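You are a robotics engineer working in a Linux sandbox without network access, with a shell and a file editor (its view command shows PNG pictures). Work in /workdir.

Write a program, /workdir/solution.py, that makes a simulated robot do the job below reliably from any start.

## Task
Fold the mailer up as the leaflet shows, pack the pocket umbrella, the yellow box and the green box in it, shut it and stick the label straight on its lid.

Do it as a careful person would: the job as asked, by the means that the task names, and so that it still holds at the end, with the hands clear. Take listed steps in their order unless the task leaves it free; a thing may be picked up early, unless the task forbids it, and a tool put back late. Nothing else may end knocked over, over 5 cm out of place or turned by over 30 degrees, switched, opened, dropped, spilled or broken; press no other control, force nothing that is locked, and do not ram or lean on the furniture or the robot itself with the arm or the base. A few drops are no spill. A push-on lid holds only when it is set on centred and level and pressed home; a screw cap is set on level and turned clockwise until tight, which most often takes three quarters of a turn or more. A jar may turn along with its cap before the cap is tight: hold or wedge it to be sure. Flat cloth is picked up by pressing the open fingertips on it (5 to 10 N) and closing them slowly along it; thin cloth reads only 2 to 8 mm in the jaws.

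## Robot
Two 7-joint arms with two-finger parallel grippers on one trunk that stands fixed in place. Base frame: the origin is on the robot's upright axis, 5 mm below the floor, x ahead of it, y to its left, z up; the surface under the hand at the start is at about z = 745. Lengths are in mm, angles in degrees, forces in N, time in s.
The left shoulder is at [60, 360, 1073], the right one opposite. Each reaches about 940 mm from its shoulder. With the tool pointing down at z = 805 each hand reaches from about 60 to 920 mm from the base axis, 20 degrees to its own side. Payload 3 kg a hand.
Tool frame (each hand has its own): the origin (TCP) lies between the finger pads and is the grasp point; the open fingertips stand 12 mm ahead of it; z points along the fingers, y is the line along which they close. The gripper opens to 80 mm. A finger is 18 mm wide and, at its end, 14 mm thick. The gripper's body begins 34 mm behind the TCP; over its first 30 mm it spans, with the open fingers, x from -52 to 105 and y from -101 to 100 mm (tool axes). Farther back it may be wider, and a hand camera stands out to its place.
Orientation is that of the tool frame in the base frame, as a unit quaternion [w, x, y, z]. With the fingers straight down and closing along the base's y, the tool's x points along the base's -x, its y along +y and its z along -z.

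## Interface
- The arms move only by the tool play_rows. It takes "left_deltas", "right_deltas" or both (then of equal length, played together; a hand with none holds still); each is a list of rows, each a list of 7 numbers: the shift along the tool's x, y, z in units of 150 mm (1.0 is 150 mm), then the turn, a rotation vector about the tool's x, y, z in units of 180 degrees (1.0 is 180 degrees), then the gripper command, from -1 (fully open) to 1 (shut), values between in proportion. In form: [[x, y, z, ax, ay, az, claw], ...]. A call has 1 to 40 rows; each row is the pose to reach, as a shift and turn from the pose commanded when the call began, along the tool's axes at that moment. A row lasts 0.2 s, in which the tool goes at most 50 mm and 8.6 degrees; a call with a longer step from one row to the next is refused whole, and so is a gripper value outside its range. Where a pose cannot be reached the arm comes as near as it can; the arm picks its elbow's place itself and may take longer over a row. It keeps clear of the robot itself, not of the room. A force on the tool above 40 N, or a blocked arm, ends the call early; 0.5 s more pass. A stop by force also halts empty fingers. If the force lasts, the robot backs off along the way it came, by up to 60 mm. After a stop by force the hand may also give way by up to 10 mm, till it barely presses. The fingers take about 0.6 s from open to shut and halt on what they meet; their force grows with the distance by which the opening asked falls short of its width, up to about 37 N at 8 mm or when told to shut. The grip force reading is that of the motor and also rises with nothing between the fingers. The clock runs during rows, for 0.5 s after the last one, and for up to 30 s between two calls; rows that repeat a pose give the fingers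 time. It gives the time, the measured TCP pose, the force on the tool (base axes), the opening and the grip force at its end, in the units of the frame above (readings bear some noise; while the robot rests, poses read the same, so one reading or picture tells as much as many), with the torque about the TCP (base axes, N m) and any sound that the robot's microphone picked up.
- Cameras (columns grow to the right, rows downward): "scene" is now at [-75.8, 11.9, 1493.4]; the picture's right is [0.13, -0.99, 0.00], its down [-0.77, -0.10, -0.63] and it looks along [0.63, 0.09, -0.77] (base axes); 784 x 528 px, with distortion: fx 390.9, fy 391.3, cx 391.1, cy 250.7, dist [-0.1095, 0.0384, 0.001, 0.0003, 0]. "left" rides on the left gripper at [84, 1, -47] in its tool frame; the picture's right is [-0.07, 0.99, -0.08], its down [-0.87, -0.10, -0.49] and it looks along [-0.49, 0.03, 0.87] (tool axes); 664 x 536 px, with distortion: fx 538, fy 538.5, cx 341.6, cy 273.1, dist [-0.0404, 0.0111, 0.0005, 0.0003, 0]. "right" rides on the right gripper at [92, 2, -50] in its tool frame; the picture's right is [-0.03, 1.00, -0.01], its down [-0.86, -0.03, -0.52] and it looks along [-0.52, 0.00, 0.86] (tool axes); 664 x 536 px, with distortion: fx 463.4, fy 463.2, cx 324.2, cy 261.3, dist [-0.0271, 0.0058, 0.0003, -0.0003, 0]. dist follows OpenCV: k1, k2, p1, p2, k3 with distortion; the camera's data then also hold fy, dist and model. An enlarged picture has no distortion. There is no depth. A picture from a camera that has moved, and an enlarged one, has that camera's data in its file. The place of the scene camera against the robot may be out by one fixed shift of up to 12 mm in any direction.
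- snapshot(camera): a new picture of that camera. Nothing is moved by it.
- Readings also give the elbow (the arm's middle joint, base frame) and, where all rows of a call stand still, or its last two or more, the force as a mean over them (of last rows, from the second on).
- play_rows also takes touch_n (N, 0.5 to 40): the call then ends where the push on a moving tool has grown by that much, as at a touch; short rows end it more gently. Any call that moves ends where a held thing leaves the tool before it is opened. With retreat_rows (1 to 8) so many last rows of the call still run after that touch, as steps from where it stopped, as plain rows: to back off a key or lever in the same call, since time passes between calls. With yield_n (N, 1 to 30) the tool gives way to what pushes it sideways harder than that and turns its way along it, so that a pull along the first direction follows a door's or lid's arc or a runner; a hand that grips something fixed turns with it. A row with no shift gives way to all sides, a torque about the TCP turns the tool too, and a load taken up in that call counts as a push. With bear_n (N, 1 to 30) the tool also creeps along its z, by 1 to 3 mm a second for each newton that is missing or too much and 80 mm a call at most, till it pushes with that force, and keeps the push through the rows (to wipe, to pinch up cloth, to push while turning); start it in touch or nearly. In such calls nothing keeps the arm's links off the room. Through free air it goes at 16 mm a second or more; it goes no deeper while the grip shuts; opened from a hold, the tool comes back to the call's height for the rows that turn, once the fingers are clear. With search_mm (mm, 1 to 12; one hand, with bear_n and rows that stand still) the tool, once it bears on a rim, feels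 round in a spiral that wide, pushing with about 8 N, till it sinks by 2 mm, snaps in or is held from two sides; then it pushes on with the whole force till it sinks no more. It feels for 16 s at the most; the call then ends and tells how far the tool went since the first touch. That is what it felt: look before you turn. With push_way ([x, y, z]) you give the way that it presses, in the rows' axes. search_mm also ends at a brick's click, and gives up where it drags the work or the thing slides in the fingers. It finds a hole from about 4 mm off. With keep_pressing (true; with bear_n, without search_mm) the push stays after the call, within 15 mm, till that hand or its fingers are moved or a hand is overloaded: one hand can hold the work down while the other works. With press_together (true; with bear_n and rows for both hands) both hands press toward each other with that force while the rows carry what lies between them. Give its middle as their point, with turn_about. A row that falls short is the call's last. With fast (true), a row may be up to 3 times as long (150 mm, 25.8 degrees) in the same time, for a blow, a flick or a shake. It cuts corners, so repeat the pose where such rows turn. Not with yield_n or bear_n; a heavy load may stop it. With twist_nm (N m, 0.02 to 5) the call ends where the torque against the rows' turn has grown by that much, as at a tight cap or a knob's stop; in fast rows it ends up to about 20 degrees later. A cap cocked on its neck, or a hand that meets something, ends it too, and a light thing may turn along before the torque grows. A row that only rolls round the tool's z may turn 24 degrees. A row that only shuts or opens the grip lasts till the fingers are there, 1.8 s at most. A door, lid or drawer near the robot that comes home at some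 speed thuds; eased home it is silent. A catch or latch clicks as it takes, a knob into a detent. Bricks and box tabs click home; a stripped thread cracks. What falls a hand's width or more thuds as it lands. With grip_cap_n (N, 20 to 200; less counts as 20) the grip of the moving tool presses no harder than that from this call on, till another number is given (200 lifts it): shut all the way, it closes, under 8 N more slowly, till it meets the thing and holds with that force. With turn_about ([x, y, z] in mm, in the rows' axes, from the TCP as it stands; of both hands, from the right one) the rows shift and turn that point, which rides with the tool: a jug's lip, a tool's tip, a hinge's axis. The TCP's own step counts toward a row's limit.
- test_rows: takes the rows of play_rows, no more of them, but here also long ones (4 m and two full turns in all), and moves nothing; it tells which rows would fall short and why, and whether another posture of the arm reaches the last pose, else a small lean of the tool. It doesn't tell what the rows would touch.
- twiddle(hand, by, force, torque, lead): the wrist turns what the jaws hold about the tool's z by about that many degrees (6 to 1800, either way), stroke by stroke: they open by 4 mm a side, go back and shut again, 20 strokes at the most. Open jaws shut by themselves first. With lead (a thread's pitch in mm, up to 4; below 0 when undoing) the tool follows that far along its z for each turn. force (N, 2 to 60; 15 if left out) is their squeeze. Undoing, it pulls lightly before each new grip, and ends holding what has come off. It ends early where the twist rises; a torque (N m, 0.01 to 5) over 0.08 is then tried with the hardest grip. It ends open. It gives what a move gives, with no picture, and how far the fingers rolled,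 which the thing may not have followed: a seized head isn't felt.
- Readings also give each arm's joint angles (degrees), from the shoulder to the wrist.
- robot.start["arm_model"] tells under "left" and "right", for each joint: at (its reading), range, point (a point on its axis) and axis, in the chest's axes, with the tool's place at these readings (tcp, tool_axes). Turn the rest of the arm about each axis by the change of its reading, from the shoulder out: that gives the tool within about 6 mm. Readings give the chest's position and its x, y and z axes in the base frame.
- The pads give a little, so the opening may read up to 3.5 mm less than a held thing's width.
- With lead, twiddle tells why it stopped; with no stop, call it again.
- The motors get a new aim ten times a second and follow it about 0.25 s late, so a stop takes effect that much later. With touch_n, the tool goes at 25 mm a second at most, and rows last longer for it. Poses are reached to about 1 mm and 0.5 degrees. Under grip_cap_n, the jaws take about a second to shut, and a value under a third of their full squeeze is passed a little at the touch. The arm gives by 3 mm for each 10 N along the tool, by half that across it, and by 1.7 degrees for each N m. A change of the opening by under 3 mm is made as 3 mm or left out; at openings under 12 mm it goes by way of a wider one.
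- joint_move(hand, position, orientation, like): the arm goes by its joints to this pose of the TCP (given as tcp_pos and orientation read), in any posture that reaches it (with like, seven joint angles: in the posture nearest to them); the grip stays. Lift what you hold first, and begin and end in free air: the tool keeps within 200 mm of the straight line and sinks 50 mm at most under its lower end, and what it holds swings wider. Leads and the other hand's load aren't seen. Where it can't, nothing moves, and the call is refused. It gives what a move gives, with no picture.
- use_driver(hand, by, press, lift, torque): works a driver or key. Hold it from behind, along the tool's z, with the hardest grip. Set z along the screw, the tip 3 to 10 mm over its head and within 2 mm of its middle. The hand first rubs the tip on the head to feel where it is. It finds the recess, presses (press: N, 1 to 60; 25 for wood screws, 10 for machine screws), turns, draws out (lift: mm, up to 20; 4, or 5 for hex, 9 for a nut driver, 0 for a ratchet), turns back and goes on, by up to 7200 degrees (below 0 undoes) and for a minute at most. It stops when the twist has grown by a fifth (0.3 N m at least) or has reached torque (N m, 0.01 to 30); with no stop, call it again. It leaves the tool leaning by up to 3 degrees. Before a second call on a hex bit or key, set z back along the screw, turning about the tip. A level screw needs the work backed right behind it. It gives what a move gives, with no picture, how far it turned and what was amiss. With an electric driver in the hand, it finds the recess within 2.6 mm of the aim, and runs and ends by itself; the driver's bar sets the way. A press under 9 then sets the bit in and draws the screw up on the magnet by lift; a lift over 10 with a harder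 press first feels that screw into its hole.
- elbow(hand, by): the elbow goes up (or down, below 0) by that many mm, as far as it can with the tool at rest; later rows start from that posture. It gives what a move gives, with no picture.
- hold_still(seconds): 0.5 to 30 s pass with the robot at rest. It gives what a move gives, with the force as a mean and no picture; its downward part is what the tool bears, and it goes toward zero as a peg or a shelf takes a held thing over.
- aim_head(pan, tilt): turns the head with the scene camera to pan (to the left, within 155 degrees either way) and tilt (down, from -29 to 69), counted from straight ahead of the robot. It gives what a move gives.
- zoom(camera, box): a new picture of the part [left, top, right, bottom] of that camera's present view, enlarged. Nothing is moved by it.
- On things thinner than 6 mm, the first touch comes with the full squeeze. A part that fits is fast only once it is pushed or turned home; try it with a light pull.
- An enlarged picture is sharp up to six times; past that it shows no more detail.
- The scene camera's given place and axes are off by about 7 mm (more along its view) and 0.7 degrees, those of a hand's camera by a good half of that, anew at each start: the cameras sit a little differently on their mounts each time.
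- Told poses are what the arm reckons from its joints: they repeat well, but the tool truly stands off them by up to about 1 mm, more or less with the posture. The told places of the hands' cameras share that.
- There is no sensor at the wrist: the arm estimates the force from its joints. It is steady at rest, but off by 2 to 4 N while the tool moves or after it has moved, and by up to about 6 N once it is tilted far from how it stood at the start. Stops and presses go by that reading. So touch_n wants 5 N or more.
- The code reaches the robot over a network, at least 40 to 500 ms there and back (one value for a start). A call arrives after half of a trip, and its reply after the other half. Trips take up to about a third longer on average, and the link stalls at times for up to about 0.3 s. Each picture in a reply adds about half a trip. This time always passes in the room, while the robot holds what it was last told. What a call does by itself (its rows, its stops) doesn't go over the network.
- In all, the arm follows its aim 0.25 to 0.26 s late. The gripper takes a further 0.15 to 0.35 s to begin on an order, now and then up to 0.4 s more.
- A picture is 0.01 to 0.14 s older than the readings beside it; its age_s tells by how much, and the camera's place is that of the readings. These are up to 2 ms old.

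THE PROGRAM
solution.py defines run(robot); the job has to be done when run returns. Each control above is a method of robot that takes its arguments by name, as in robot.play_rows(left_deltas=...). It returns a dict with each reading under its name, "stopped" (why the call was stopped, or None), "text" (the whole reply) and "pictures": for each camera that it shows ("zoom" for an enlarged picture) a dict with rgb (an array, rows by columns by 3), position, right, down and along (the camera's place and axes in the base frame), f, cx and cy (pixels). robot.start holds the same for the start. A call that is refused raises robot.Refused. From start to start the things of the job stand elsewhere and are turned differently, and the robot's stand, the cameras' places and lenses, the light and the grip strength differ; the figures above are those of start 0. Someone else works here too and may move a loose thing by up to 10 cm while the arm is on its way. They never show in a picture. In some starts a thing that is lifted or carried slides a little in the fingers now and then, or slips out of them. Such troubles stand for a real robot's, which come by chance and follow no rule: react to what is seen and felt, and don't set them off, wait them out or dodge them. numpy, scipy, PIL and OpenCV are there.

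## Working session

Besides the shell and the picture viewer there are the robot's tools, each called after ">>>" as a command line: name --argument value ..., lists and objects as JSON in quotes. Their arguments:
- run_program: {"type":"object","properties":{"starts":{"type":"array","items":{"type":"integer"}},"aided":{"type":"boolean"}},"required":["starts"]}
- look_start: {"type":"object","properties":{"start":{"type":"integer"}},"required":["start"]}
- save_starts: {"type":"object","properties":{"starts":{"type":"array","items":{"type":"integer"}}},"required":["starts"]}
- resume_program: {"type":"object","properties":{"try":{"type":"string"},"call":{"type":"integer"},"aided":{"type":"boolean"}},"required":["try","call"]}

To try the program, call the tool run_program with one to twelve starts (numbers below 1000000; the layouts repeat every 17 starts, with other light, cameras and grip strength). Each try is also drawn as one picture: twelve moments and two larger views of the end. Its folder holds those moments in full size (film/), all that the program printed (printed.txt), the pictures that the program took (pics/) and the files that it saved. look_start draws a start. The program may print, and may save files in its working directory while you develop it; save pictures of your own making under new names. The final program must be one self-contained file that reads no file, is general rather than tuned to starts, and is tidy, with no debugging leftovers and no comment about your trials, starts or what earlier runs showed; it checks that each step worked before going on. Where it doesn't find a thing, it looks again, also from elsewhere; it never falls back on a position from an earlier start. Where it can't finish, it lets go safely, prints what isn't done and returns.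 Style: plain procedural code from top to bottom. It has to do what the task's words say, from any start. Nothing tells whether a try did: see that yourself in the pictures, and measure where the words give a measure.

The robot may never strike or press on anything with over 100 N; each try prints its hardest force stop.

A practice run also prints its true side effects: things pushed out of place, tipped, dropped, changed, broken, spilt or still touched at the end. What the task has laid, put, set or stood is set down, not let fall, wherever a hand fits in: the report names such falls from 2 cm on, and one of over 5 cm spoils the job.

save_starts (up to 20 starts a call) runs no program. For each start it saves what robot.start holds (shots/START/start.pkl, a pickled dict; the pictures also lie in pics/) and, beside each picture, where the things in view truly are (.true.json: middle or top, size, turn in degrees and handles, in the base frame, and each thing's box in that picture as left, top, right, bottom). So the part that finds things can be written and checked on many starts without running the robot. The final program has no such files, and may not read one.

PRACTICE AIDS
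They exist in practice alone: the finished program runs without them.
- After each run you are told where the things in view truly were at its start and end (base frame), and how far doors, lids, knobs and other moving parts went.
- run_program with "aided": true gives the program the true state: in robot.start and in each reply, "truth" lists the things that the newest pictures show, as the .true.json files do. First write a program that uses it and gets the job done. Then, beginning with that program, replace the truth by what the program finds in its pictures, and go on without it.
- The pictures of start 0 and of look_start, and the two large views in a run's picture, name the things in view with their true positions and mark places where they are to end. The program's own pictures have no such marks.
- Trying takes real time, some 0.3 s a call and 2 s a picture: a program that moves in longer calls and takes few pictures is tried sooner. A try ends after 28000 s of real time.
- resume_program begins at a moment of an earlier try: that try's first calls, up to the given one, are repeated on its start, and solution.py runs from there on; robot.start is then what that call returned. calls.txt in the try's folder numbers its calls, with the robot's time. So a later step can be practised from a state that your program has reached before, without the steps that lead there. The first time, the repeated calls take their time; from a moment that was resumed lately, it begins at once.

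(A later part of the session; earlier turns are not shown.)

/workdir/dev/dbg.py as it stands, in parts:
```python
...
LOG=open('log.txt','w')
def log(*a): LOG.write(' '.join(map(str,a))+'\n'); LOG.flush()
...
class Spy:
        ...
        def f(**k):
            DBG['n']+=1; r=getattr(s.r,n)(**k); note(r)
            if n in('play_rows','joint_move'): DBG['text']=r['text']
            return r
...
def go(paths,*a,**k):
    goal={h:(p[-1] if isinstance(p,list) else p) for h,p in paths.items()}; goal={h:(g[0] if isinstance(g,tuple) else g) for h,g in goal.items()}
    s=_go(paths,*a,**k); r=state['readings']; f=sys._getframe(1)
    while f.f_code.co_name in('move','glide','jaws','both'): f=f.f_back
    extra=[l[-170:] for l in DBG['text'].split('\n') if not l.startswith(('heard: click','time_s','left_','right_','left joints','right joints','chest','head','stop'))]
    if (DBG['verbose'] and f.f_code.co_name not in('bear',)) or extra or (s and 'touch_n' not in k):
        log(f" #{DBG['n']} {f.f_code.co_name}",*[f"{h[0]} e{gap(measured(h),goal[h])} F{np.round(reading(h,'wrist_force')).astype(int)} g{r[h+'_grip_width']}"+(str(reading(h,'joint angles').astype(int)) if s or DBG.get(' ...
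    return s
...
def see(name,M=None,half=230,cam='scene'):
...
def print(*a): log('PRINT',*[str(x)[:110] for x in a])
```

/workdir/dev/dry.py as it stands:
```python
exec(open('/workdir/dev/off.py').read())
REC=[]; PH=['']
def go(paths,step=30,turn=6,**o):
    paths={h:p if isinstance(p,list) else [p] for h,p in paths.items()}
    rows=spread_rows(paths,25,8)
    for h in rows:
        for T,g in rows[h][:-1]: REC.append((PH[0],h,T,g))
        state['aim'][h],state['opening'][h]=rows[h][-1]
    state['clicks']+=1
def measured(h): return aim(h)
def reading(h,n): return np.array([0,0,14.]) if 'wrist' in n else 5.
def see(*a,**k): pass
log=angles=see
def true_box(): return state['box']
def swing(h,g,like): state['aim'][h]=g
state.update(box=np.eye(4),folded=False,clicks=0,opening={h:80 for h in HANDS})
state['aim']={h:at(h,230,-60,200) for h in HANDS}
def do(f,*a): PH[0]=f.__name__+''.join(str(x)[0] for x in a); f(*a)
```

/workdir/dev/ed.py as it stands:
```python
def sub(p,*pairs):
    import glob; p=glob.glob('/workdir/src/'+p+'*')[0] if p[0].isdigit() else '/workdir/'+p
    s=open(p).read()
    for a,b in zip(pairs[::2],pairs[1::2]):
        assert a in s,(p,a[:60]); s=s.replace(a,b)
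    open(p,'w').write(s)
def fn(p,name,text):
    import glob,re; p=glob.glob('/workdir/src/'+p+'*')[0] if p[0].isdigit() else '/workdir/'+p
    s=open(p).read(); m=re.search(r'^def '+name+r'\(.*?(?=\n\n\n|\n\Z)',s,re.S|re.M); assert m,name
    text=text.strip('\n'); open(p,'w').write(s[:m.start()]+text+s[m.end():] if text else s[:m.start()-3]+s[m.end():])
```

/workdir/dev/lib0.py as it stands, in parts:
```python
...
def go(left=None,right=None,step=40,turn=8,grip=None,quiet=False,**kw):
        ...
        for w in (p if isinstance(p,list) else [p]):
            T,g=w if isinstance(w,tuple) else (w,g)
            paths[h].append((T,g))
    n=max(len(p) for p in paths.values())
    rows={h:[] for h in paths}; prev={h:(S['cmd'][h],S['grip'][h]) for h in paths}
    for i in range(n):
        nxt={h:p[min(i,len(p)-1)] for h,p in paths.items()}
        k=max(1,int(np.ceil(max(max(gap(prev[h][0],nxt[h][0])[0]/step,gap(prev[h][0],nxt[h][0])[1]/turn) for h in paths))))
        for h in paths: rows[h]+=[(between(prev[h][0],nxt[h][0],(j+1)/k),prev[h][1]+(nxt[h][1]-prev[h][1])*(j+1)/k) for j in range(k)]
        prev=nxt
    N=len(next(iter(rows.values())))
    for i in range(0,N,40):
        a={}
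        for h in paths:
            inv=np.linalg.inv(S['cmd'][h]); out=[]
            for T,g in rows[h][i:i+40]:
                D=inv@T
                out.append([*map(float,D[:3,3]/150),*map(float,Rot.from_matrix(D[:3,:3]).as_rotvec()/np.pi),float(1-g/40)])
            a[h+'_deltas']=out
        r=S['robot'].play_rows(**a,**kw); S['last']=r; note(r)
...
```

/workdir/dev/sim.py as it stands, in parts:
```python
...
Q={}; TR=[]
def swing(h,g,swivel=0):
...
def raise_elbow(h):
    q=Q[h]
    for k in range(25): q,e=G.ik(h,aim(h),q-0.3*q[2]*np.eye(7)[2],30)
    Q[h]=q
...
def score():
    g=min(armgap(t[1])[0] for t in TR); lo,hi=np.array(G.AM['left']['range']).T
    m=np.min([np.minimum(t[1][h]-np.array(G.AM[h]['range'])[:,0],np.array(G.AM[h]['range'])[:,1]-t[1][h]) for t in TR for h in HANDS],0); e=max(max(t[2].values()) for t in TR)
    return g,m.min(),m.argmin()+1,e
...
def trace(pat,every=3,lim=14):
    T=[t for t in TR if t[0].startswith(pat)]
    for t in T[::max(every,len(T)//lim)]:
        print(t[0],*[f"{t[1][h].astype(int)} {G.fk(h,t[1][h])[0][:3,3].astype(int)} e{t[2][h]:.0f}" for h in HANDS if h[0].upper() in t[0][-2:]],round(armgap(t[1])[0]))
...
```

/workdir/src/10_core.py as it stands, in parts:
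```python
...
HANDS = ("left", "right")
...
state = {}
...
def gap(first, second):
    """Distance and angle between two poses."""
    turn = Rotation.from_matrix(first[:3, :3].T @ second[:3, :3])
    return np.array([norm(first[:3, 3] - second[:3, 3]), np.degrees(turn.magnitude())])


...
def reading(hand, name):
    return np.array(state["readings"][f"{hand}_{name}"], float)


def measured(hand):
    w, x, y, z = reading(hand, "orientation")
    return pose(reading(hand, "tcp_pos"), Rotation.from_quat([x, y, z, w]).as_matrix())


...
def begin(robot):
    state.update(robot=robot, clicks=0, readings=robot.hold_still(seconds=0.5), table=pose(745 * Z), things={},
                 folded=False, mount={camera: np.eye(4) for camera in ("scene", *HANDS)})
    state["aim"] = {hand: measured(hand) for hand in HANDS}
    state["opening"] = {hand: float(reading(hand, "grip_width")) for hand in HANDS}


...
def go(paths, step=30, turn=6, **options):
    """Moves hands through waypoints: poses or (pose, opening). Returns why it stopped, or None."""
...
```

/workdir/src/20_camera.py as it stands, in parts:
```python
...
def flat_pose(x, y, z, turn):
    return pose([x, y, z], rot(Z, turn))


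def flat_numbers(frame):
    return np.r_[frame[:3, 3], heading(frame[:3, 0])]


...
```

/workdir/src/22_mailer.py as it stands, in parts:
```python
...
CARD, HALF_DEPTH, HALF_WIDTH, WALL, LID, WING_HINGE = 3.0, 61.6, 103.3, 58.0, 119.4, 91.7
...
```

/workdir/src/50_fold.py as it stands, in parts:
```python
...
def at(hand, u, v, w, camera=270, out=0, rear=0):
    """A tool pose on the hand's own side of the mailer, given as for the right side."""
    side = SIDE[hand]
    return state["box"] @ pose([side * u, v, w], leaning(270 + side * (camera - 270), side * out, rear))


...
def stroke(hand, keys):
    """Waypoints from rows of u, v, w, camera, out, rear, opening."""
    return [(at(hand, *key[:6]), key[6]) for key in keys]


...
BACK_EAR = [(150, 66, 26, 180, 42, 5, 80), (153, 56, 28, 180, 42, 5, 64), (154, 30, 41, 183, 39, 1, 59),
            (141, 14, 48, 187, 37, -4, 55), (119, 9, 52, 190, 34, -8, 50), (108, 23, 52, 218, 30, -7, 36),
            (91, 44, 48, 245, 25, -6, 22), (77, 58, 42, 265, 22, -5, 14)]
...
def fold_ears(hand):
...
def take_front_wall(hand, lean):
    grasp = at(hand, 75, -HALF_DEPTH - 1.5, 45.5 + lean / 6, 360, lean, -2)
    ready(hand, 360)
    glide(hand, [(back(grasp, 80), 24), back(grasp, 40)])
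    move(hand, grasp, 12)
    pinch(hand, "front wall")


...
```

```bash
cd /workdir; for s in 140 146 148 152; do echo == $s; cat runs/126_start$s/printed.txt; ls runs/126_start$s | head; done; sed -n 112,128p runs/126_start140/calls.txt | cut -c1-300
```

```text
== 140
Stopped: the right arm stopped: out of reach. Not done: fold the ears in, fold the right side, fold the left side, pack the items, shut the lid, lay the label on the lid, press the label on.
calls.txt
film
film.png
pics
printed.txt
solution.py
== 146
Stopped: the tabs did not click. Not done: fold the left side, pack the items, shut the lid, lay the label on the lid, press the label on.
calls.txt
film
film.png
pics
printed.txt
solution.py
== 148
Stopped: the right arm stopped: stopped in row 19 (right hand): the force on the tool passed its limit at 49 N (the readings are from after the stop); the commanded pose is now the measured one. Not done: raise the front and back walls, fold the ears in, fold the right side, fold the left side, pack the items, shut the lid, lay the label on the lid, press the label on.
calls.txt
film
film.png
pics
printed.txt
solution.py
== 152
Trying again: the left arm stopped: stopped in row 10 (left hand): the held thing left the tool; the commanded pose is now the measured one.
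Trying again: the green box was not found.
Stopped: the green box was not found. Not done: make room, turn the blank, raise the front and back walls, fold the ears in, fold the right side, fold the left side, pack the items, shut the lid, lay the label on the lid, press the label on.
calls.txt
film
film.png
pics
printed.txt
solution.py
112 208.3 s play_rows
113 210.5 s joint_move
114 212.2 s play_rows
115 213.8 s play_rows
116 215.2 s play_rows
117 216.1 s play_rows
118 217.3 s play_rows
119 219.5 s play_rows
120 223.7 s joint_move
121 226.5 s play_rows
122 228.1 s play_rows
123 231.1 s play_rows
124 234.7 s play_rows
125 236.5 s play_rows
126 237.9 s play_rows
127 239.6 s play_rows
128 241.0 s play_rows
```

```bash
cd /workdir && cat dev/sim.py dev/t45.py dev/off.py dev/t54.py
```

```text
# offline arm posture simulation of the src steps
exec(open('/workdir/dev/dry.py').read())
Q={}; TR=[]
def swing(h,g,swivel=0):
    like=np.array([SIDE[h]*heading(g[:3,3]-SHOULDER[h]),0,0,140,swivel,40,-45-SIDE[h]*twist(h,g)-swivel])
    q,e=G.ik(h,g,like,80)
    for k in range(25): q,e=G.ik(h,g,q+0.3*(like-q),30)
    if h in Q:
        A=G.fk(h,Q[h])[0]
        for t in (.2,.4,.6,.8):
            p=Q[h]*(1-t)+q*t; TR.append(('swing'+h[0].upper(),{**Q,h:p},{k:0 for k in HANDS},state['box']))
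    Q[h]=q; state['aim'][h]=g
def go(paths,step=30,turn=6,**o):
    paths={h:p if isinstance(p,list) else [p] for h,p in paths.items()}
    rows=spread_rows(paths,30,8); f=sys._getframe(1)
    while f.f_code.co_name in('move','glide','jaws','both'): f=f.f_back
    for i in range(len(next(iter(rows.values())))-1):
        E={h:0 for h in HANDS}
        for h in rows: Q[h],E[h]=G.ik(h,rows[h][i][0],Q[h],12)
        TR.append((f.f_code.co_name+''.join(h[0] for h in paths).upper(),dict(Q),E,state['box']))
    for h in rows: state['aim'][h],state['opening'][h]=rows[h][-1]
    state['clicks']+=1
    return 'touch' if o.get('touch_n') and f.f_code.co_name=='feel' else None
def raise_elbow(h):
    q=Q[h]
    for k in range(25): q,e=G.ik(h,aim(h),q-0.3*q[2]*np.eye(7)[2],30)
    Q[h]=q
keep=check_box=check_item=check_label=items=see
TABLES=pickle.load(open('/workdir/dev/tables.pkl','rb'))
def setup(n):
    L=layout(n); state['box']=tpose(L['mailer']); state['table']=TABLES[n]; state['folded']=False
    state['things']={k:(tpose(L[k]),np.array(L[k]['size'])) for k in SIZES}
    state['label']=tpose(L['label']); plan_work(); state['box']=state['route'][-1]; Q.clear()
    for h in HANDS: swing(h,pose([390,-440*SIDE[h],1090],leaning(180+90*SIDE[h])))
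    TR.clear()
def spheres(h,q):
    F,P,A=G.fk(h,q); w=P[4]; y=A[5]*SIDE[h]; z=A[4]*np.sign(A[4]@(w-P[3])); t=lambda d:F[:3,3]-d*F[:3,2]
    S=[(w+85*y,48),(w+90*y-60*z,40),(w+70*y-130*z,35),(w+30*y-190*z,50),(w-230*z,60),(w-300*z,60),(P[3]+50*A[3],62),(P[3]-50*A[3],62),(w,55),(t(240),48),(t(207),50),(t(160),46),(t(125),46)]
    return np.array([s[0] for s in S]),np.array([s[1] for s in S]),F
def armgap(Q):
    (a,r,F),(b,s,H)=spheres('left',Q['left']),spheres('right',Q['right']); d=norm(a[:,None]-b,axis=2)-r[:,None]-s
    hp=lambda T:carry(T,np.r_[HAND_POINTS,[(x,y,-100) for x in(-22,22) for y in(-101,-50,0,50,101)]])
    return d.min(),min((norm(hp(F)[:,None]-b,axis=2)-s).min(),(norm(hp(H)[:,None]-a,axis=2)-r).min())
def report(lim=30):
    out={}
    def bad(k,v,l):
        if v<l: out[k]=int(min(v,out.get(k,999)))
    for name,Q,E,M in TR:
        a,b=armgap(Q); bad(name+' gap',a,lim); bad(name+' hgap',b,10)
        for h in HANDS:
            lo,hi=np.array(G.AM[h]['range']).T; m=np.minimum(Q[h]-lo,hi-Q[h])
            if h[0].upper() in name[-2:]: bad(f'{name} {h[0]}j{m.argmin()+1}',m.min(),6); bad(f'{name} {h[0]}err',-E[h],-2)
    return out
def locate_mailer(f,l=()):
    return {**f,'lid':-23},({} if f is SHUT else dict(IN))
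def lid_angle(f): return 47 if f['lid']>30 else -23
IN={}; _pu,_pb=pack_umbrella,pack_box
def pack_umbrella(h): _pu(h); IN['pocket umbrella']=0
def pack_box(h,n,s): _pb(h,n,s); IN[n]=s
def find(n,h=0): return state['things'][n]
def fit_thing(v,n,e=None): return state['things'][n]
look=look_at=see; lies_there=lambda v,n:True
def label_on_feeder(v,f): return state['label'],1
def fit_label(v,f,fr): return f,1
def jaws(h,o,**k):
    state['opening'][h]=o; f=sys._getframe(1)
    if f.f_code.co_name=='take': l=f.f_locals; return state['things'][l['name']][1][0 if len(l['way'])>1 else 1]
    return 3
def whole(n):
    IN.clear(); setup(n); B=state['box']; state['box']=state['route'][0]; clear_room()
    for k in range(5):
        withdraw(*HANDS); r=blank_route(); push_blank(r); r=plan_stroke(r)[0]; state['box']=r[-1]
        if gap(B,r[-1])[1]<3: break
    withdraw(*HANDS)
    for f in (raise_walls,fold_all_ears,fold_right_side,fold_left_side,pack,shut,lay_label,press_label): f()
def score():
    g=min(armgap(t[1])[0] for t in TR); lo,hi=np.array(G.AM['left']['range']).T
    m=np.min([np.minimum(t[1][h]-np.array(G.AM[h]['range'])[:,0],np.array(G.AM[h]['range'])[:,1]-t[1][h]) for t in TR for h in HANDS],0); e=max(max(t[2].values()) for t in TR)
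    return g,m.min(),m.argmin()+1,e
def trial(f,M):
    state['box']=flat_pose(M[0],M[1],745,M[2]); Q.clear()
    for h in HANDS: swing(h,at(h,300,-30,200,270))
    TR.clear(); f(); g,m,j,e=score(); return f"{g:3.0f}/{m:2.0f}j{j}"+('E' if e>2 else ' ')
PL=[(490,0,-90),(530,0,-90),(573,0,-90),(520,90,-90),(496,200,-100)]
def trace(pat,every=3,lim=14):
    T=[t for t in TR if t[0].startswith(pat)]
    for t in T[::max(every,len(T)//lim)]:
        print(t[0],*[f"{t[1][h].astype(int)} {G.fk(h,t[1][h])[0][:3,3].astype(int)} e{t[2][h]:.0f}" for h in HANDS if h[0].upper() in t[0][-2:]],round(armgap(t[1])[0]))
def inspect(f,l,s=0): return {**f,'back wall':88}
exec(open('sim.py').read())
for n in range(17):
    setup(n); raise_walls(); fold_all_ears(); fold_right_side(); fold_left_side(); print(n,flat_numbers(state['places']['folding'])[[0,1,3]].astype(int),np.round(score()),report(22))
# load src for offline use, with geo as G
import sys,glob; sys.path.insert(0,'/workdir/dev')
import geo as G
for f in sorted(glob.glob('/workdir/src/*.py')): exec(open(f).read())
def check(hand,path,q=None):
    out=G.follow(hand,[p[0] if isinstance(p,tuple) else p for p in path],q); sh=np.array([60,-360*SIDE[hand],1073])
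    d=[norm(G.fk(hand,q)[1][4]-sh) for q,e in out]
    return f"err {max(e for q,e in out):.0f} margin {min(G.margin(hand,q) for q,e in out):.0f} wrist {min(d):.0f}-{max(d):.0f} q0 {out[0][0]} q1 {out[-1][0]}"
import pickle,time,os
from tr import truth
from PIL import Image
state['mount']={c:np.eye(4) for c in('scene','left','right')}
NS=sorted(int(d) for d in os.listdir('/workdir/shots'))
def shot(n): s=pickle.load(open(f'/workdir/shots/{n}/start.pkl','rb')); return {c:view_of(p,c) for c,p in s['pictures'].items()}
_T={}
def layout(n):
    if n%17 not in _T:
        _T[n%17]={}
        for m in NS:
            if m%17==n%17: _T[n%17].update(truth(m))
    return _T[n%17]
def tpose(t): return flat_pose(*t['centre'][:2],t['foot_top_z'][0],t['yaw'])
def rgb(view):
    x=np.exp(view['tone'])-6; return np.ascontiguousarray((255*np.clip(x/np.percentile(x,99),0,1)**.8).astype('u1'))
def tiles(ims,cols=4,w=400):
    ims=[cv2.resize(i,(w,int(i.shape[0]*w/i.shape[1])),interpolation=cv2.INTER_AREA) for i in ims]; h=max(i.shape[0] for i in ims)
    G.show([np.pad(i,((0,h-i.shape[0]),(0,0),(0,0))) for i in ims],cols)
np.set_printoptions(precision=1,suppress=True,linewidth=200)
def runs(p): return sorted(glob.glob(f'/workdir/runs/{p}*'))
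def kept(d,name):
    v,r,T=pickle.load(open(f'{d}/{name}.view','rb')); v['tone']=np.log(v['tone'].astype('f4')+6); v['T']=T; v['r']=r; return v
exec(open('sim.py').read())
_lo=lift_over; S=[]
def lift_over(hand,name,goal):
    w=_lo(hand,name,goal); rel=inv(aim(hand))@state['things'][name][0]
    fr=np.array([r[0]@rel for r in spread_rows({hand:w},25,6)[hand]])
    c=np.min([clearance(fr,footprint(name)[1],rim_of(o)) for o in state['things'] if o!=name and o in ITEMS]+[np.full(len(fr),99)],0)
    f=clearance(fr,footprint(name)[1],rim_of('label feeder'))
    S.append(f"{sys._getframe(1).f_code.co_name[0]}{name[0].upper()} {(c<0).sum()}/{(f<0).sum()}/{len(c)}"); return w
for n in range(17):
    S.clear(); IN.clear(); setup(n); state['box']=state['route'][0]; clear_room(); state['box']=state['places']['packing']; state['folded']=True
    left_behind=lambda n:False
    pack(); print(n,' | '.join(S))
```

```bash
cd /workdir && cat > dev/e37.py <<'E'
def run(robot):
    begin(robot); DBG.update(verbose=True,late=1,q=1)
    state['box']=np.eye(4); g=at('left', 75, -HALF_DEPTH - 1.5, 45.5 + 32 / 6, 360, 32, -2)
    M=measured('left')@inv(g); state['box']=flat_pose(*flat_numbers(M)); log(flat_numbers(M))
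    see('a')
    hand='right'; sweep = stroke(hand, BACK_EAR)
    log([gap(measured(hand),s[0]) for s in sweep], reading('left','joint angles'), reading('right','joint angles'))
    for s in sweep[5:]:
        go({hand:s},10); log(DBG['text'][-600:]); see('b',None,400)
E
dev/mk e37
```

```text
(no output)
```

>>> resume_program --try "126_start140" --call 123 --aided true

```text
start 140: the program ran to its end; ended at 239 s after 9 calls; force stops 0; side effects: um box front is still touched; um box right back ear is still touched; picture: runs/127_start140/film.png
truly, at the start (base frame, mm): mailer middle [504.0, 141.0, 744.0], turned -97.0 degrees; pocket umbrella middle [662.0, 352.0, 755.0], turned -125.0 degrees; mailer inside top [508.0, 140.0, 745.0], turned -97.0 degrees; yellow box middle [433.0, -137.0, 753.0], turned 158.0 degrees; green box middle [441.0, 425.0, 754.0], turned -64.0 degrees; label middle [566.0, -255.0, 817.0], turned -107.0 degrees; label feeder middle [602.0, -266.0, 780.0], turned -107.0 degrees; mailer left front ear middle [431.0, 277.0, 744.0], turned to -0.0 degrees (shut 90.0, open 0.0); mailer right lid wing middle [671.0, 7.0, 744.0], turned to 0.0 degrees (shut 90.0, open 0.0); mailer left inner wall middle [527.0, 336.0, 744.0], turned to 0.0 degrees (shut 90.0, open 0.0); mailer left wall top middle [524.0, 304.0, 744.0], turned to 0.0 degrees (shut 90.0, open 0.0); mailer right back ear middle [578.0, 4.0, 744.0], turned to 0.0 degrees (shut 90.0, open 0.0); mailer left outer wall middle [520.0, 272.0, 744.0], turned to -0.0 degrees (shut 90.0, open 0.0); mailer right inner wall middle [481.0, -55.0, 744.0], turned to 0.0 degrees (shut 90.0, open 0.0); mailer right wall top middle [485.0, -23.0, 744.0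], turned to 0.0 degrees (shut 90.0, open 0.0); mailer front wall middle [415.0, 151.0, 744.0], turned to 0.0 degrees (shut 90.0, open 0.0)
truly, at the end (base frame, mm): mailer middle [524.0, 109.0, 745.0], turned -99.0 degrees; pocket umbrella middle [690.0, 526.0, 755.0], turned -125.0 degrees; mailer inside top [528.0, 109.0, 746.0], turned -99.0 degrees; yellow box middle [439.0, -428.0, 753.0], turned 158.0 degrees; green box middle [441.0, 425.0, 754.0], turned -64.0 degrees; label middle [566.0, -255.0, 817.0], turned -107.0 degrees; mailer right back ear middle [584.0, 24.0, 772.0], turned to 154.3 degrees (shut 90.0, open 0.0); mailer left front ear middle [505.0, 217.0, 774.0], turned to 81.6 degrees (shut 90.0, open 0.0); mailer front wall middle [462.0, 119.0, 774.0], turned to 86.7 degrees (shut 90.0, open 0.0); mailer back wall middle [605.0, 96.0, 765.0], turned to 45.7 degrees (shut 90.0, open 0.0); mailer right outer wall middle [503.0, -22.0, 745.0], turned to 0.3 degrees (shut 90.0, open 0.0); mailer left outer wall middle [545.0, 240.0, 745.0], turned to 0.3 degrees (shut 90.0, open 0.0); mailer right lid wing middle [651.0, -25.0, 828.0], turned to 0.5 degrees (shut 90.0, open 0.0); mailer right wall top middle [498.0, -54.0, 745.0], turned to 0.0 degrees (shut 90.0, open 0.0); mailer left wall top middle [550.0, 272.0, 745.0], turned to 0.1 degrees (shut 90.0, open 0.0); mailer lid middle [667.0, 87.0, 827.0], turned to -0.4 degrees (shut 90.0, open 0.0)
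truly, parts that move: mailer left front ear turns from 90 (shut) to 0 (open) degrees: -0 at the start, -0 to 159.4 on the way, 81.6 at the end; mailer right lid wing turns from 90 (shut) to 0 (open) degrees: 0 at the start, 0 to 0.5 on the way, 0.5 at the end; mailer left inner wall turns from 90 (shut) to 0 (open) degrees: 0 at the start, 0 to 0 on the way, 0 at the end; mailer left wall top turns from 90 (shut) to 0 (open) degrees: 0 at the start, 0 to 0.1 on the way, 0.1 at the end; mailer right back ear turns from 90 (shut) to 0 (open) degrees: 0 at the start, 0 to 154.3 on the way, 154.3 at the end; mailer left outer wall turns from 90 (shut) to 0 (open) degrees: -0 at the start, -0 to 0.3 on the way, 0.3 at the end; mailer right inner wall turns from 90 (shut) to 0 (open) degrees: 0 at the start, 0 to 0 on the way, 0 at the end; mailer right wall top turns from 90 (shut) to 0 (open) degrees: 0 at the start, 0 to 0 on the way, 0 at the end
```

```bash
cd /workdir && dev/lg | grep -v "^left_\|^right_\|^chest\|^head"
```

```text
/workdir/runs/127_start140
[522.7 109.8 743.3 -99.8]
#3 pic 01a f=87.0 beL=79.7 feL=81.6 ('at', [1, 0, 1], 1)
[array([70.6, 20.2]), array([63.4, 20.2]), array([42.6, 13.8]), array([23. ,  6.3]), array([1.1, 0.5]), array([18.8, 28.7]), array([45.9, 56.2]), array([66.2, 76.3])] [  -8.1   21.    24.5  142.9   63.2   26.2 -144.9] [  6.5  38.2  35.8 117.1 118.1  -1.5   2.2]
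 #4 run r e[0.9 0.2] F[ 0  0 -2] g36.1[ -8  54  57 111  98 -22 -19]  
joint angles: [-8.1, 21.0, 24.5, 142.9, 63.3, 26.1, -144.9]
right joints allow a turn about the tool's z of: [190.0, -190.0]
#5 pic 02b f=86.9 feL=81.6 beR=113.7 ('at', [1, 1, 1], 1)
 #6 run r e[0.7 0.3] F[ 2  0 -1] g22.1[ -2  61  55  93 115 -32 -68]  
ft_joint angles: [-8.1, 21.0, 24.6, 142.9, 63.4, 26.1, -145.0]
right joints allow a turn about the tool's z of: [220.0, -140.0]
#7 pic 03b b=48.0 f=86.7 feL=81.6 beR=136.0 ('at', [1, 1, 1], 1)
 #8 run r e[0.8 0.1] F[0 0 0] g14.1[  13   58   32   76  155  -32 -119]  
eft_joint angles: [-8.1, 21.0, 24.6, 142.9, 63.4, 26.1, -145.0]
right joints allow a turn about the tool's z of: [240.0, -90.0]
#9 pic 04b b=45.7 f=86.7 feL=81.6 beR=154.3 ('at', [1, 1, 1], 1)
```

```bash
cd /workdir/dev && cat geo.py | head -60; cat dry.py; cat > t55.py <<'E'
exec(open('sim.py').read())
for M in [(522.7,109.8,-99.8),(518,99,-95),(520,0,-90)]:
    state['box']=flat_pose(M[0],M[1],743,M[2]); Q.clear()
    for h in HANDS: swing(h,at(h,300,-30,200,270))
    take_front_wall('left',32); TR.clear(); fold_ears('right'); print(M,score()); trace('fold_ears',3,20)
E
python3 t55.py
```

```text
# offline kinematics, collision model and drawing
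import numpy as np, pickle, cv2
from PIL import Image
from scipy.spatial import ConvexHull
from scipy.spatial.transform import Rotation as Rot
X,Y,Z=np.eye(3)
def unit(v): v=np.asarray(v,float); return v/np.linalg.norm(v)
def rot(axis,deg): return Rot.from_rotvec(unit(axis)*np.radians(deg)).as_matrix()
def pose(p,R=None):
    T=np.eye(4); T[:3,3]=p
    if R is not None: T[:3,:3]=R
    return T
def axes(z,x):
    z=unit(z); x=np.asarray(x,float); x=unit(x-z*(x@z)); return np.column_stack([x,np.cross(z,x),z])
def tip(R,p,y,x=0,z=12): return pose(np.asarray(p,float)-R@[x,y,z],R)
def sin(a): return np.sin(np.radians(a))
def cos(a): return np.cos(np.radians(a))
def up(T,d): return pose([0,0,d])@T
def ap(T,P): return np.asarray(P,float)@T[:3,:3].T+T[:3,3]
def about(p,axis,deg): R=rot(axis,deg); return pose(np.asarray(p,float)-R@p,R)
def between(A,B,s):
    rv=Rot.from_matrix(A[:3,:3].T@B[:3,:3]).as_rotvec()
    return pose(A[:3,3]*(1-s)+B[:3,3]*s,A[:3,:3]@Rot.from_rotvec(rv*s).as_matrix())
inv=np.linalg.inv
DOWN=axes([0,0,-1],[-1,0,0])
AM=pickle.load(open('/workdir/shots/0/start.pkl','rb'))['arm_model']
def rod(a,t):
    K=np.array([[0,-a[2],a[1]],[a[2],0,-a[0]],[-a[1],a[0],0]]); return np.eye(3)+np.sin(t)*K+(1-np.cos(t))*K@K
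def fk(h,q):
    m=AM[h]; R=np.eye(3); t=np.array([0,0,1073.]); P=[];A=[]
    for i in range(7):
        p=np.array(m['point'][i]); a=np.array(m['axis'][i]); P.append(R@p+t); A.append(R@a)
        Q=rod(a,np.radians(q[i]-m['at'][i])); t=t+R@(p-Q@p); R=R@Q
    return pose(R@m['tcp']+t,R@np.array(m['tool_axes']).T),np.array(P),np.array(A)
QREF=np.array([10,10,0,120,0,50,-45.])
def ik(h,T,q0=None,n=60,pull=0.0):
    lo,hi=np.array(AM[h]['range']).T; q=np.array(AM[h]['at'] if q0 is None else q0,float)
    for k in range(n):
        F,P,A=fk(h,q); e=np.r_[(T[:3,3]-F[:3,3])/300,Rot.from_matrix(T[:3,:3]@F[:3,:3].T).as_rotvec()]
        if np.linalg.norm(e)<1e-3 and k: break
        J=np.vstack([np.cross(A,F[:3,3]-P).T/300,A.T]); w=np.ones(7)
        for _ in range(2):
            Jw=J*w; dq=w*(Jw.T@np.linalg.solve(Jw@Jw.T+1e-3*np.eye(6),e))
            w=np.where(((q>=hi-1)&(dq>0))|((q<=lo+1)&(dq<0)),0,w)
            if w.all(): break
        dq=np.degrees(dq); q=np.clip(q+dq*min(1,15/max(1e-9,np.abs(dq).max())),lo+1,hi-1)
    return q,np.linalg.norm(e)*300
def follow(h,Ts,q=None):
    q=np.array(AM[h]['at'] if q is None else q,float); out=[]
    for T in Ts:
        A=fk(h,q)[0]; n=int(max(np.linalg.norm(A[:3,3]-T[:3,3])/60,np.degrees(Rot.from_matrix(A[:3,:3].T@T[:3,:3]).magnitude())/12))+1
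        for j in range(n): q,e=ik(h,between(A,T,(j+1)/n),q,25)
        out.append((q,e))
    return out
def margin(h,q):
    lo,hi=np.array(AM[h]['range']).T; return np.minimum(q-lo,hi-q).min()
def box(x,y,z): return [(a,b,c) for a in x for b in y for c in z]
def cyl(r,z0,z1): return [(r*cos(a),r*sin(a),z) for a in range(0,360,30) for z in (z0,z1)]
class Body:
    def __init__(s,name,pts,step=6):
exec(open('/workdir/dev/off.py').read())
REC=[]; PH=['']
def go(paths,step=30,turn=6,**o):
    paths={h:p if isinstance(p,list) else [p] for h,p in paths.items()}
    rows=spread_rows(paths,25,8)
    for h in rows:
        for T,g in rows[h][:-1]: REC.append((PH[0],h,T,g))
        state['aim'][h],state['opening'][h]=rows[h][-1]
    state['clicks']+=1
def measured(h): return aim(h)
def reading(h,n): return np.array([0,0,14.]) if 'wrist' in n else 5.
def see(*a,**k): pass
log=angles=see
def true_box(): return state['box']
def swing(h,g,like): state['aim'][h]=g
state.update(box=np.eye(4),folded=False,clicks=0,opening={h:80 for h in HANDS})
state['aim']={h:at(h,230,-60,200) for h in HANDS}
def do(f,*a): PH[0]=f.__name__+''.join(str(x)[0] for x in a); f(*a)
(522.7, 109.8, -99.8) (np.float64(62.59195212554212), np.float64(24.137898858196507), np.int64(4), np.float64(0.2964704425048429))
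fold_earsR [ 29   3   0 144  10  31  84] [ 463 -129  896] e0 240
fold_earsR [ 24  10   1 138  42  30  68] [ 500 -122  877] e0 221
fold_earsR [ 16  18   4 131  68  35  56] [ 538 -115  859] e0 255
fold_earsR [ 15  27   7 125  80  34  49] [555 -90 813] e0 250
fold_earsR [ 18  36   9 117  84  31  47] [562 -49 768] e0 214
fold_earsR [ 23  30  13 124 102  16  27] [512 -31 791] e0 165
fold_earsR [ 29  32  12 120  99   8  16] [519  -4 795] e0 111
fold_earsR [ 31  33  10 119  83   7  12] [532   2 793] e0 86
fold_earsR [ 36  35   4 117  66   9  10] [550  12 791] e0 70
fold_earsR [ 39  37   0 114  53  12   3] [566  24 785] e0 63
fold_earsR [ 37  25   3 126  53  14  -2] [519   4 837] e0 97
fold_earsR [ 39  17   1 134  41  18 -12] [473  -7 854] e0 134
fold_earsR [ 43  15   1 139  28  19 -21] [430  -7 849] e0 155
fold_earsR [ 47  12   0 143  14  18 -27] [387  -6 844] e0 155
fold_earsR [ 52  21  -3 141   4  17 -24] [372  -6 787] e0 140
fold_earsR [ 47  24  -3 134   4  20 -30] [429 -13 787] e0 125
fold_earsR [ 32  30  14 131  18   6 -44] [446  44 787] e0 124
fold_earsR [ 23  22  22 134  22   8 -48] [447  41 843] e0 125
fold_earsR [ 37  10   4 141  11  22 -19] [436 -27 873] e0 159
(518, 99, -95) (np.float64(58.25502483119206), np.float64(26.03782799644972), np.int64(4), np.float64(0.29922962588440805))
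fold_earsR [ 26   4   0 143  10  32  77] [ 478 -144  896] e0 226
fold_earsR [ 21  11   2 136  39  33  64] [ 515 -134  877] e0 217
fold_earsR [ 14  19   5 128  62  39  55] [ 552 -124  859] e0 255
fold_earsR [ 13  29   7 122  72  38  50] [567 -97 813] e0 249
fold_earsR [ 15  37   9 116  76  33  48] [570 -56 769] e0 212
fold_earsR [ 18  30  15 125  93  19  29] [519 -42 791] e0 163
fold_earsR [ 24  31  15 122  91  10  17] [524 -15 795] e0 110
fold_earsR [ 27  33  12 120  77  10  11] [537  -6 794] e0 86
fold_earsR [ 32  35   7 118  61  10   7] [553   4 791] e0 68
fold_earsR [ 34  37   3 114  49  13   0] [569  17 785] e0 58
fold_earsR [ 32  24   6 126  50  16  -6] [523  -5 838] e0 92
fold_earsR [ 33  17   5 134  38  20 -17] [478 -22 854] e0 126
fold_earsR [ 36  14   5 140  27  20 -27] [435 -25 849] e0 155
fold_earsR [ 40  11   4 145  13  18 -34] [392 -28 844] e0 156
fold_earsR [ 46  20   0 143   0  15 -28] [378 -29 787] e0 142
fold_earsR [ 41  24   0 136   0  19 -34] [435 -31 787] e0 126
fold_earsR [ 25  29  18 133  15   6 -49] [447  27 787] e0 125
fold_earsR [ 14  22  28 136  19   9 -53] [449  24 843] e0 125
fold_earsR [ 27  10  11 141   9  23 -25] [443 -45 873] e0 160
(520, 0, -90) (np.float64(45.8451536949091), np.float64(16.067479789801666), np.int64(4), np.float64(0.22458786466106903))
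fold_earsR [ 14   2   0 144   9  33  60] [ 501 -245  896] e0 189
fold_earsR [ 10  11   0 135  33  40  52] [ 537 -232  877] e0 205
fold_earsR [  4  20   2 126  52  48  50] [ 573 -219  859] e0 258
fold_earsR [  4  29   4 121  61  47  47] [ 585 -191  813] e0 253
fold_earsR [  6  36   7 117  65  42  45] [ 585 -150  769] e0 218
fold_earsR [  7  27  13 131  79  27  27] [ 534 -140  791] e0 167
fold_earsR [ 11  27  15 129  81  18  12] [ 536 -113  795] e0 116
fold_earsR [ 14  28  14 127  72  16   1] [ 548 -103  794] e0 90
fold_earsR [ 17  30  12 125  60  15  -6] [563 -90 791] e0 64
fold_earsR [ 20  33   9 121  49  15 -14] [577 -76 784] e0 46
fold_earsR [ 16  20  11 133  49  20 -21] [ 534 -104  838] e0 74
fold_earsR [ 16  12  10 140  38  24 -33] [ 491 -124  854] e0 95
fold_earsR [ 18   8  11 147  28  22 -45] [ 448 -131  849] e0 111
fold_earsR [ 20   4  12 155  16  17 -55] [ 406 -137  844] e0 151
fold_earsR [ 27  14   4 154  -6  10 -41] [ 391 -139  787] e0 136
fold_earsR [ 24  19   4 145  -5  14 -45] [ 448 -137  787] e0 123
fold_earsR [  2  26  29 143  12   5 -63] [455 -76 787] e0 103
fold_earsR [-14  19  46 145  18  11 -69] [458 -79 843] e0 105
fold_earsR [ -7   5  33 149  10  23 -43] [ 457 -150  872] e0 143
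```

```bash
cd /workdir && python3 - <<'E'
exec(open('/workdir/dev/ed.py').read())
sub('dev/dbg.py',"""    if (DBG['verbose'] and""","""    for h in paths:
        q=reading(h,'joint angles'); m=np.minimum(q-RANGE[:,0],RANGE[:,1]-q)
        if m.min()<4 and DBG.get('lim')!=(f.f_code.co_name,h,m.argmin()): DBG['lim']=(f.f_code.co_name,h,m.argmin()); LOG.write(f"<{DBG['n']} {f.f_code.co_name} {h[0]}j{m.argmin()+1}={q[m.argmin()]:.0f}> ")
    if (DBG['verbose'] and""","_go=go\n","_go=go; RANGE=np.array(pickle.load(open('/workdir/shots/0/start.pkl','rb'))['arm_model']['right']['range'])\n")
import pickle
A=pickle.load(open('/workdir/shots/0/start.pkl','rb'))['arm_model']; print(A['left']['range'],A['right']['range'])
E
cat > dev/e37.py <<'E'
def run(robot):
    begin(robot); DBG.update(verbose=True,late=1,q=1)
    state['box']=np.eye(4); g=at('left', 75, -HALF_DEPTH - 1.5, 45.5 + 32 / 6, 360, 32, -2)
    M=measured('left')@inv(g); state['box']=flat_pose(*flat_numbers(M)); log(flat_numbers(M))
    hand='right'; sweep = stroke(hand, BACK_EAR)
    log(reading('left','joint angles'), reading('right','joint angles'),reading('left','elbow'),reading('right','elbow'))
    for s in [(at(hand, 215, 66, 110, 180, 42, 5), 80), at(hand, 180, 66, 50, 180, 42, 5)]+sweep[:5]:
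        go({hand:s},10); log(reading('right','elbow'))
    see('b',None,600)
    raise_elbow(hand); log(reading('right','joint angles'),reading('right','elbow'))
    for s in sweep[5:]:
        go({hand:s},10); log(reading('right','elbow'))
E
dev/mk e37
```

```text
[[-164.0, 164.0], [-99.0, 99.0], [-164.0, 164.0], [6.0, 174.0], [-164.0, 164.0], [-33.0, 179.0], [-209.0, 119.0]] [[-164.0, 164.0], [-99.0, 99.0], [-164.0, 164.0], [6.0, 174.0], [-164.0, 164.0], [-33.0, 179.0], [-209.0, 119.0]]
```

>>> resume_program --try "126_start140" --call 120 --aided true

```text
start 140: the program ran to its end; ended at 246 s after 14 calls; force stops 0; side effects: um box front is still touched; um box right back ear is still touched; picture: runs/128_start140/film.png
truly, at the start (base frame, mm): mailer middle [504.0, 141.0, 744.0], turned -97.0 degrees; pocket umbrella middle [662.0, 352.0, 755.0], turned -125.0 degrees; mailer inside top [508.0, 140.0, 745.0], turned -97.0 degrees; yellow box middle [433.0, -137.0, 753.0], turned 158.0 degrees; green box middle [441.0, 425.0, 754.0], turned -64.0 degrees; label middle [566.0, -255.0, 817.0], turned -107.0 degrees; label feeder middle [602.0, -266.0, 780.0], turned -107.0 degrees; mailer left front ear middle [431.0, 277.0, 744.0], turned to -0.0 degrees (shut 90.0, open 0.0); mailer right lid wing middle [671.0, 7.0, 744.0], turned to 0.0 degrees (shut 90.0, open 0.0); mailer left inner wall middle [527.0, 336.0, 744.0], turned to 0.0 degrees (shut 90.0, open 0.0); mailer left wall top middle [524.0, 304.0, 744.0], turned to 0.0 degrees (shut 90.0, open 0.0); mailer right back ear middle [578.0, 4.0, 744.0], turned to 0.0 degrees (shut 90.0, open 0.0); mailer left outer wall middle [520.0, 272.0, 744.0], turned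 to -0.0 degrees (shut 90.0, open 0.0); mailer right inner wall middle [481.0, -55.0, 744.0], turned to 0.0 degrees (shut 90.0, open 0.0); mailer right wall top middle [485.0, -23.0, 744.0], turned to 0.0 degrees (shut 90.0, open 0.0); mailer front wall middle [415.0, 151.0, 744.0], turned to 0.0 degrees (shut 90.0, open 0.0)
truly, at the end (base frame, mm): mailer middle [524.0, 110.0, 745.0], turned -99.0 degrees; pocket umbrella middle [690.0, 526.0, 755.0], turned -125.0 degrees; mailer inside top [528.0, 109.0, 746.0], turned -99.0 degrees; yellow box middle [439.0, -428.0, 753.0], turned 158.0 degrees; green box middle [441.0, 425.0, 754.0], turned -64.0 degrees; label middle [566.0, -255.0, 817.0], turned -107.0 degrees; mailer right back ear middle [584.0, 24.0, 772.0], turned to 153.9 degrees (shut 90.0, open 0.0); mailer left front ear middle [505.0, 218.0, 774.0], turned to 81.6 degrees (shut 90.0, open 0.0); mailer front wall middle [462.0, 119.0, 774.0], turned to 86.7 degrees (shut 90.0, open 0.0); mailer back wall middle [605.0, 97.0, 765.0], turned to 45.6 degrees (shut 90.0, open 0.0); mailer right outer wall middle [503.0, -21.0, 745.0], turned to 0.3 degrees (shut 90.0, open 0.0); mailer left outer wall middle [544.0, 240.0, 745.0], turned to 0.3 degrees (shut 90.0, open 0.0); mailer right lid wing middle [651.0, -25.0, 828.0], turned to 0.5 degrees (shut 90.0, open 0.0); mailer right wall top middle [498.0, -53.0, 745.0], turned to 0.0 degrees (shut 90.0, open 0.0); mailer left wall top middle [550.0, 272.0, 745.0], turned to 0.1 degrees (shut 90.0, open 0.0); mailer lid middle [667.0, 87.0, 827.0], turned to -0.4 degrees (shut 90.0, open 0.0)
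truly, parts that move: mailer left front ear turns from 90 (shut) to 0 (open) degrees: -0 at the start, -0 to 159.4 on the way, 81.6 at the end; mailer right lid wing turns from 90 (shut) to 0 (open) degrees: 0 at the start, 0 to 0.5 on the way, 0.5 at the end; mailer left inner wall turns from 90 (shut) to 0 (open) degrees: 0 at the start, 0 to 0 on the way, 0 at the end; mailer left wall top turns from 90 (shut) to 0 (open) degrees: 0 at the start, 0 to 0.1 on the way, 0.1 at the end; mailer right back ear turns from 90 (shut) to 0 (open) degrees: 0 at the start, 0 to 153.9 on the way, 153.9 at the end; mailer left outer wall turns from 90 (shut) to 0 (open) degrees: -0 at the start, -0 to 0.3 on the way, 0.3 at the end; mailer right inner wall turns from 90 (shut) to 0 (open) degrees: 0 at the start, 0 to 0 on the way, 0 at the end; mailer right wall top turns from 90 (shut) to 0 (open) degrees: 0 at the start, 0 to 0 on the way, 0 at the end
```

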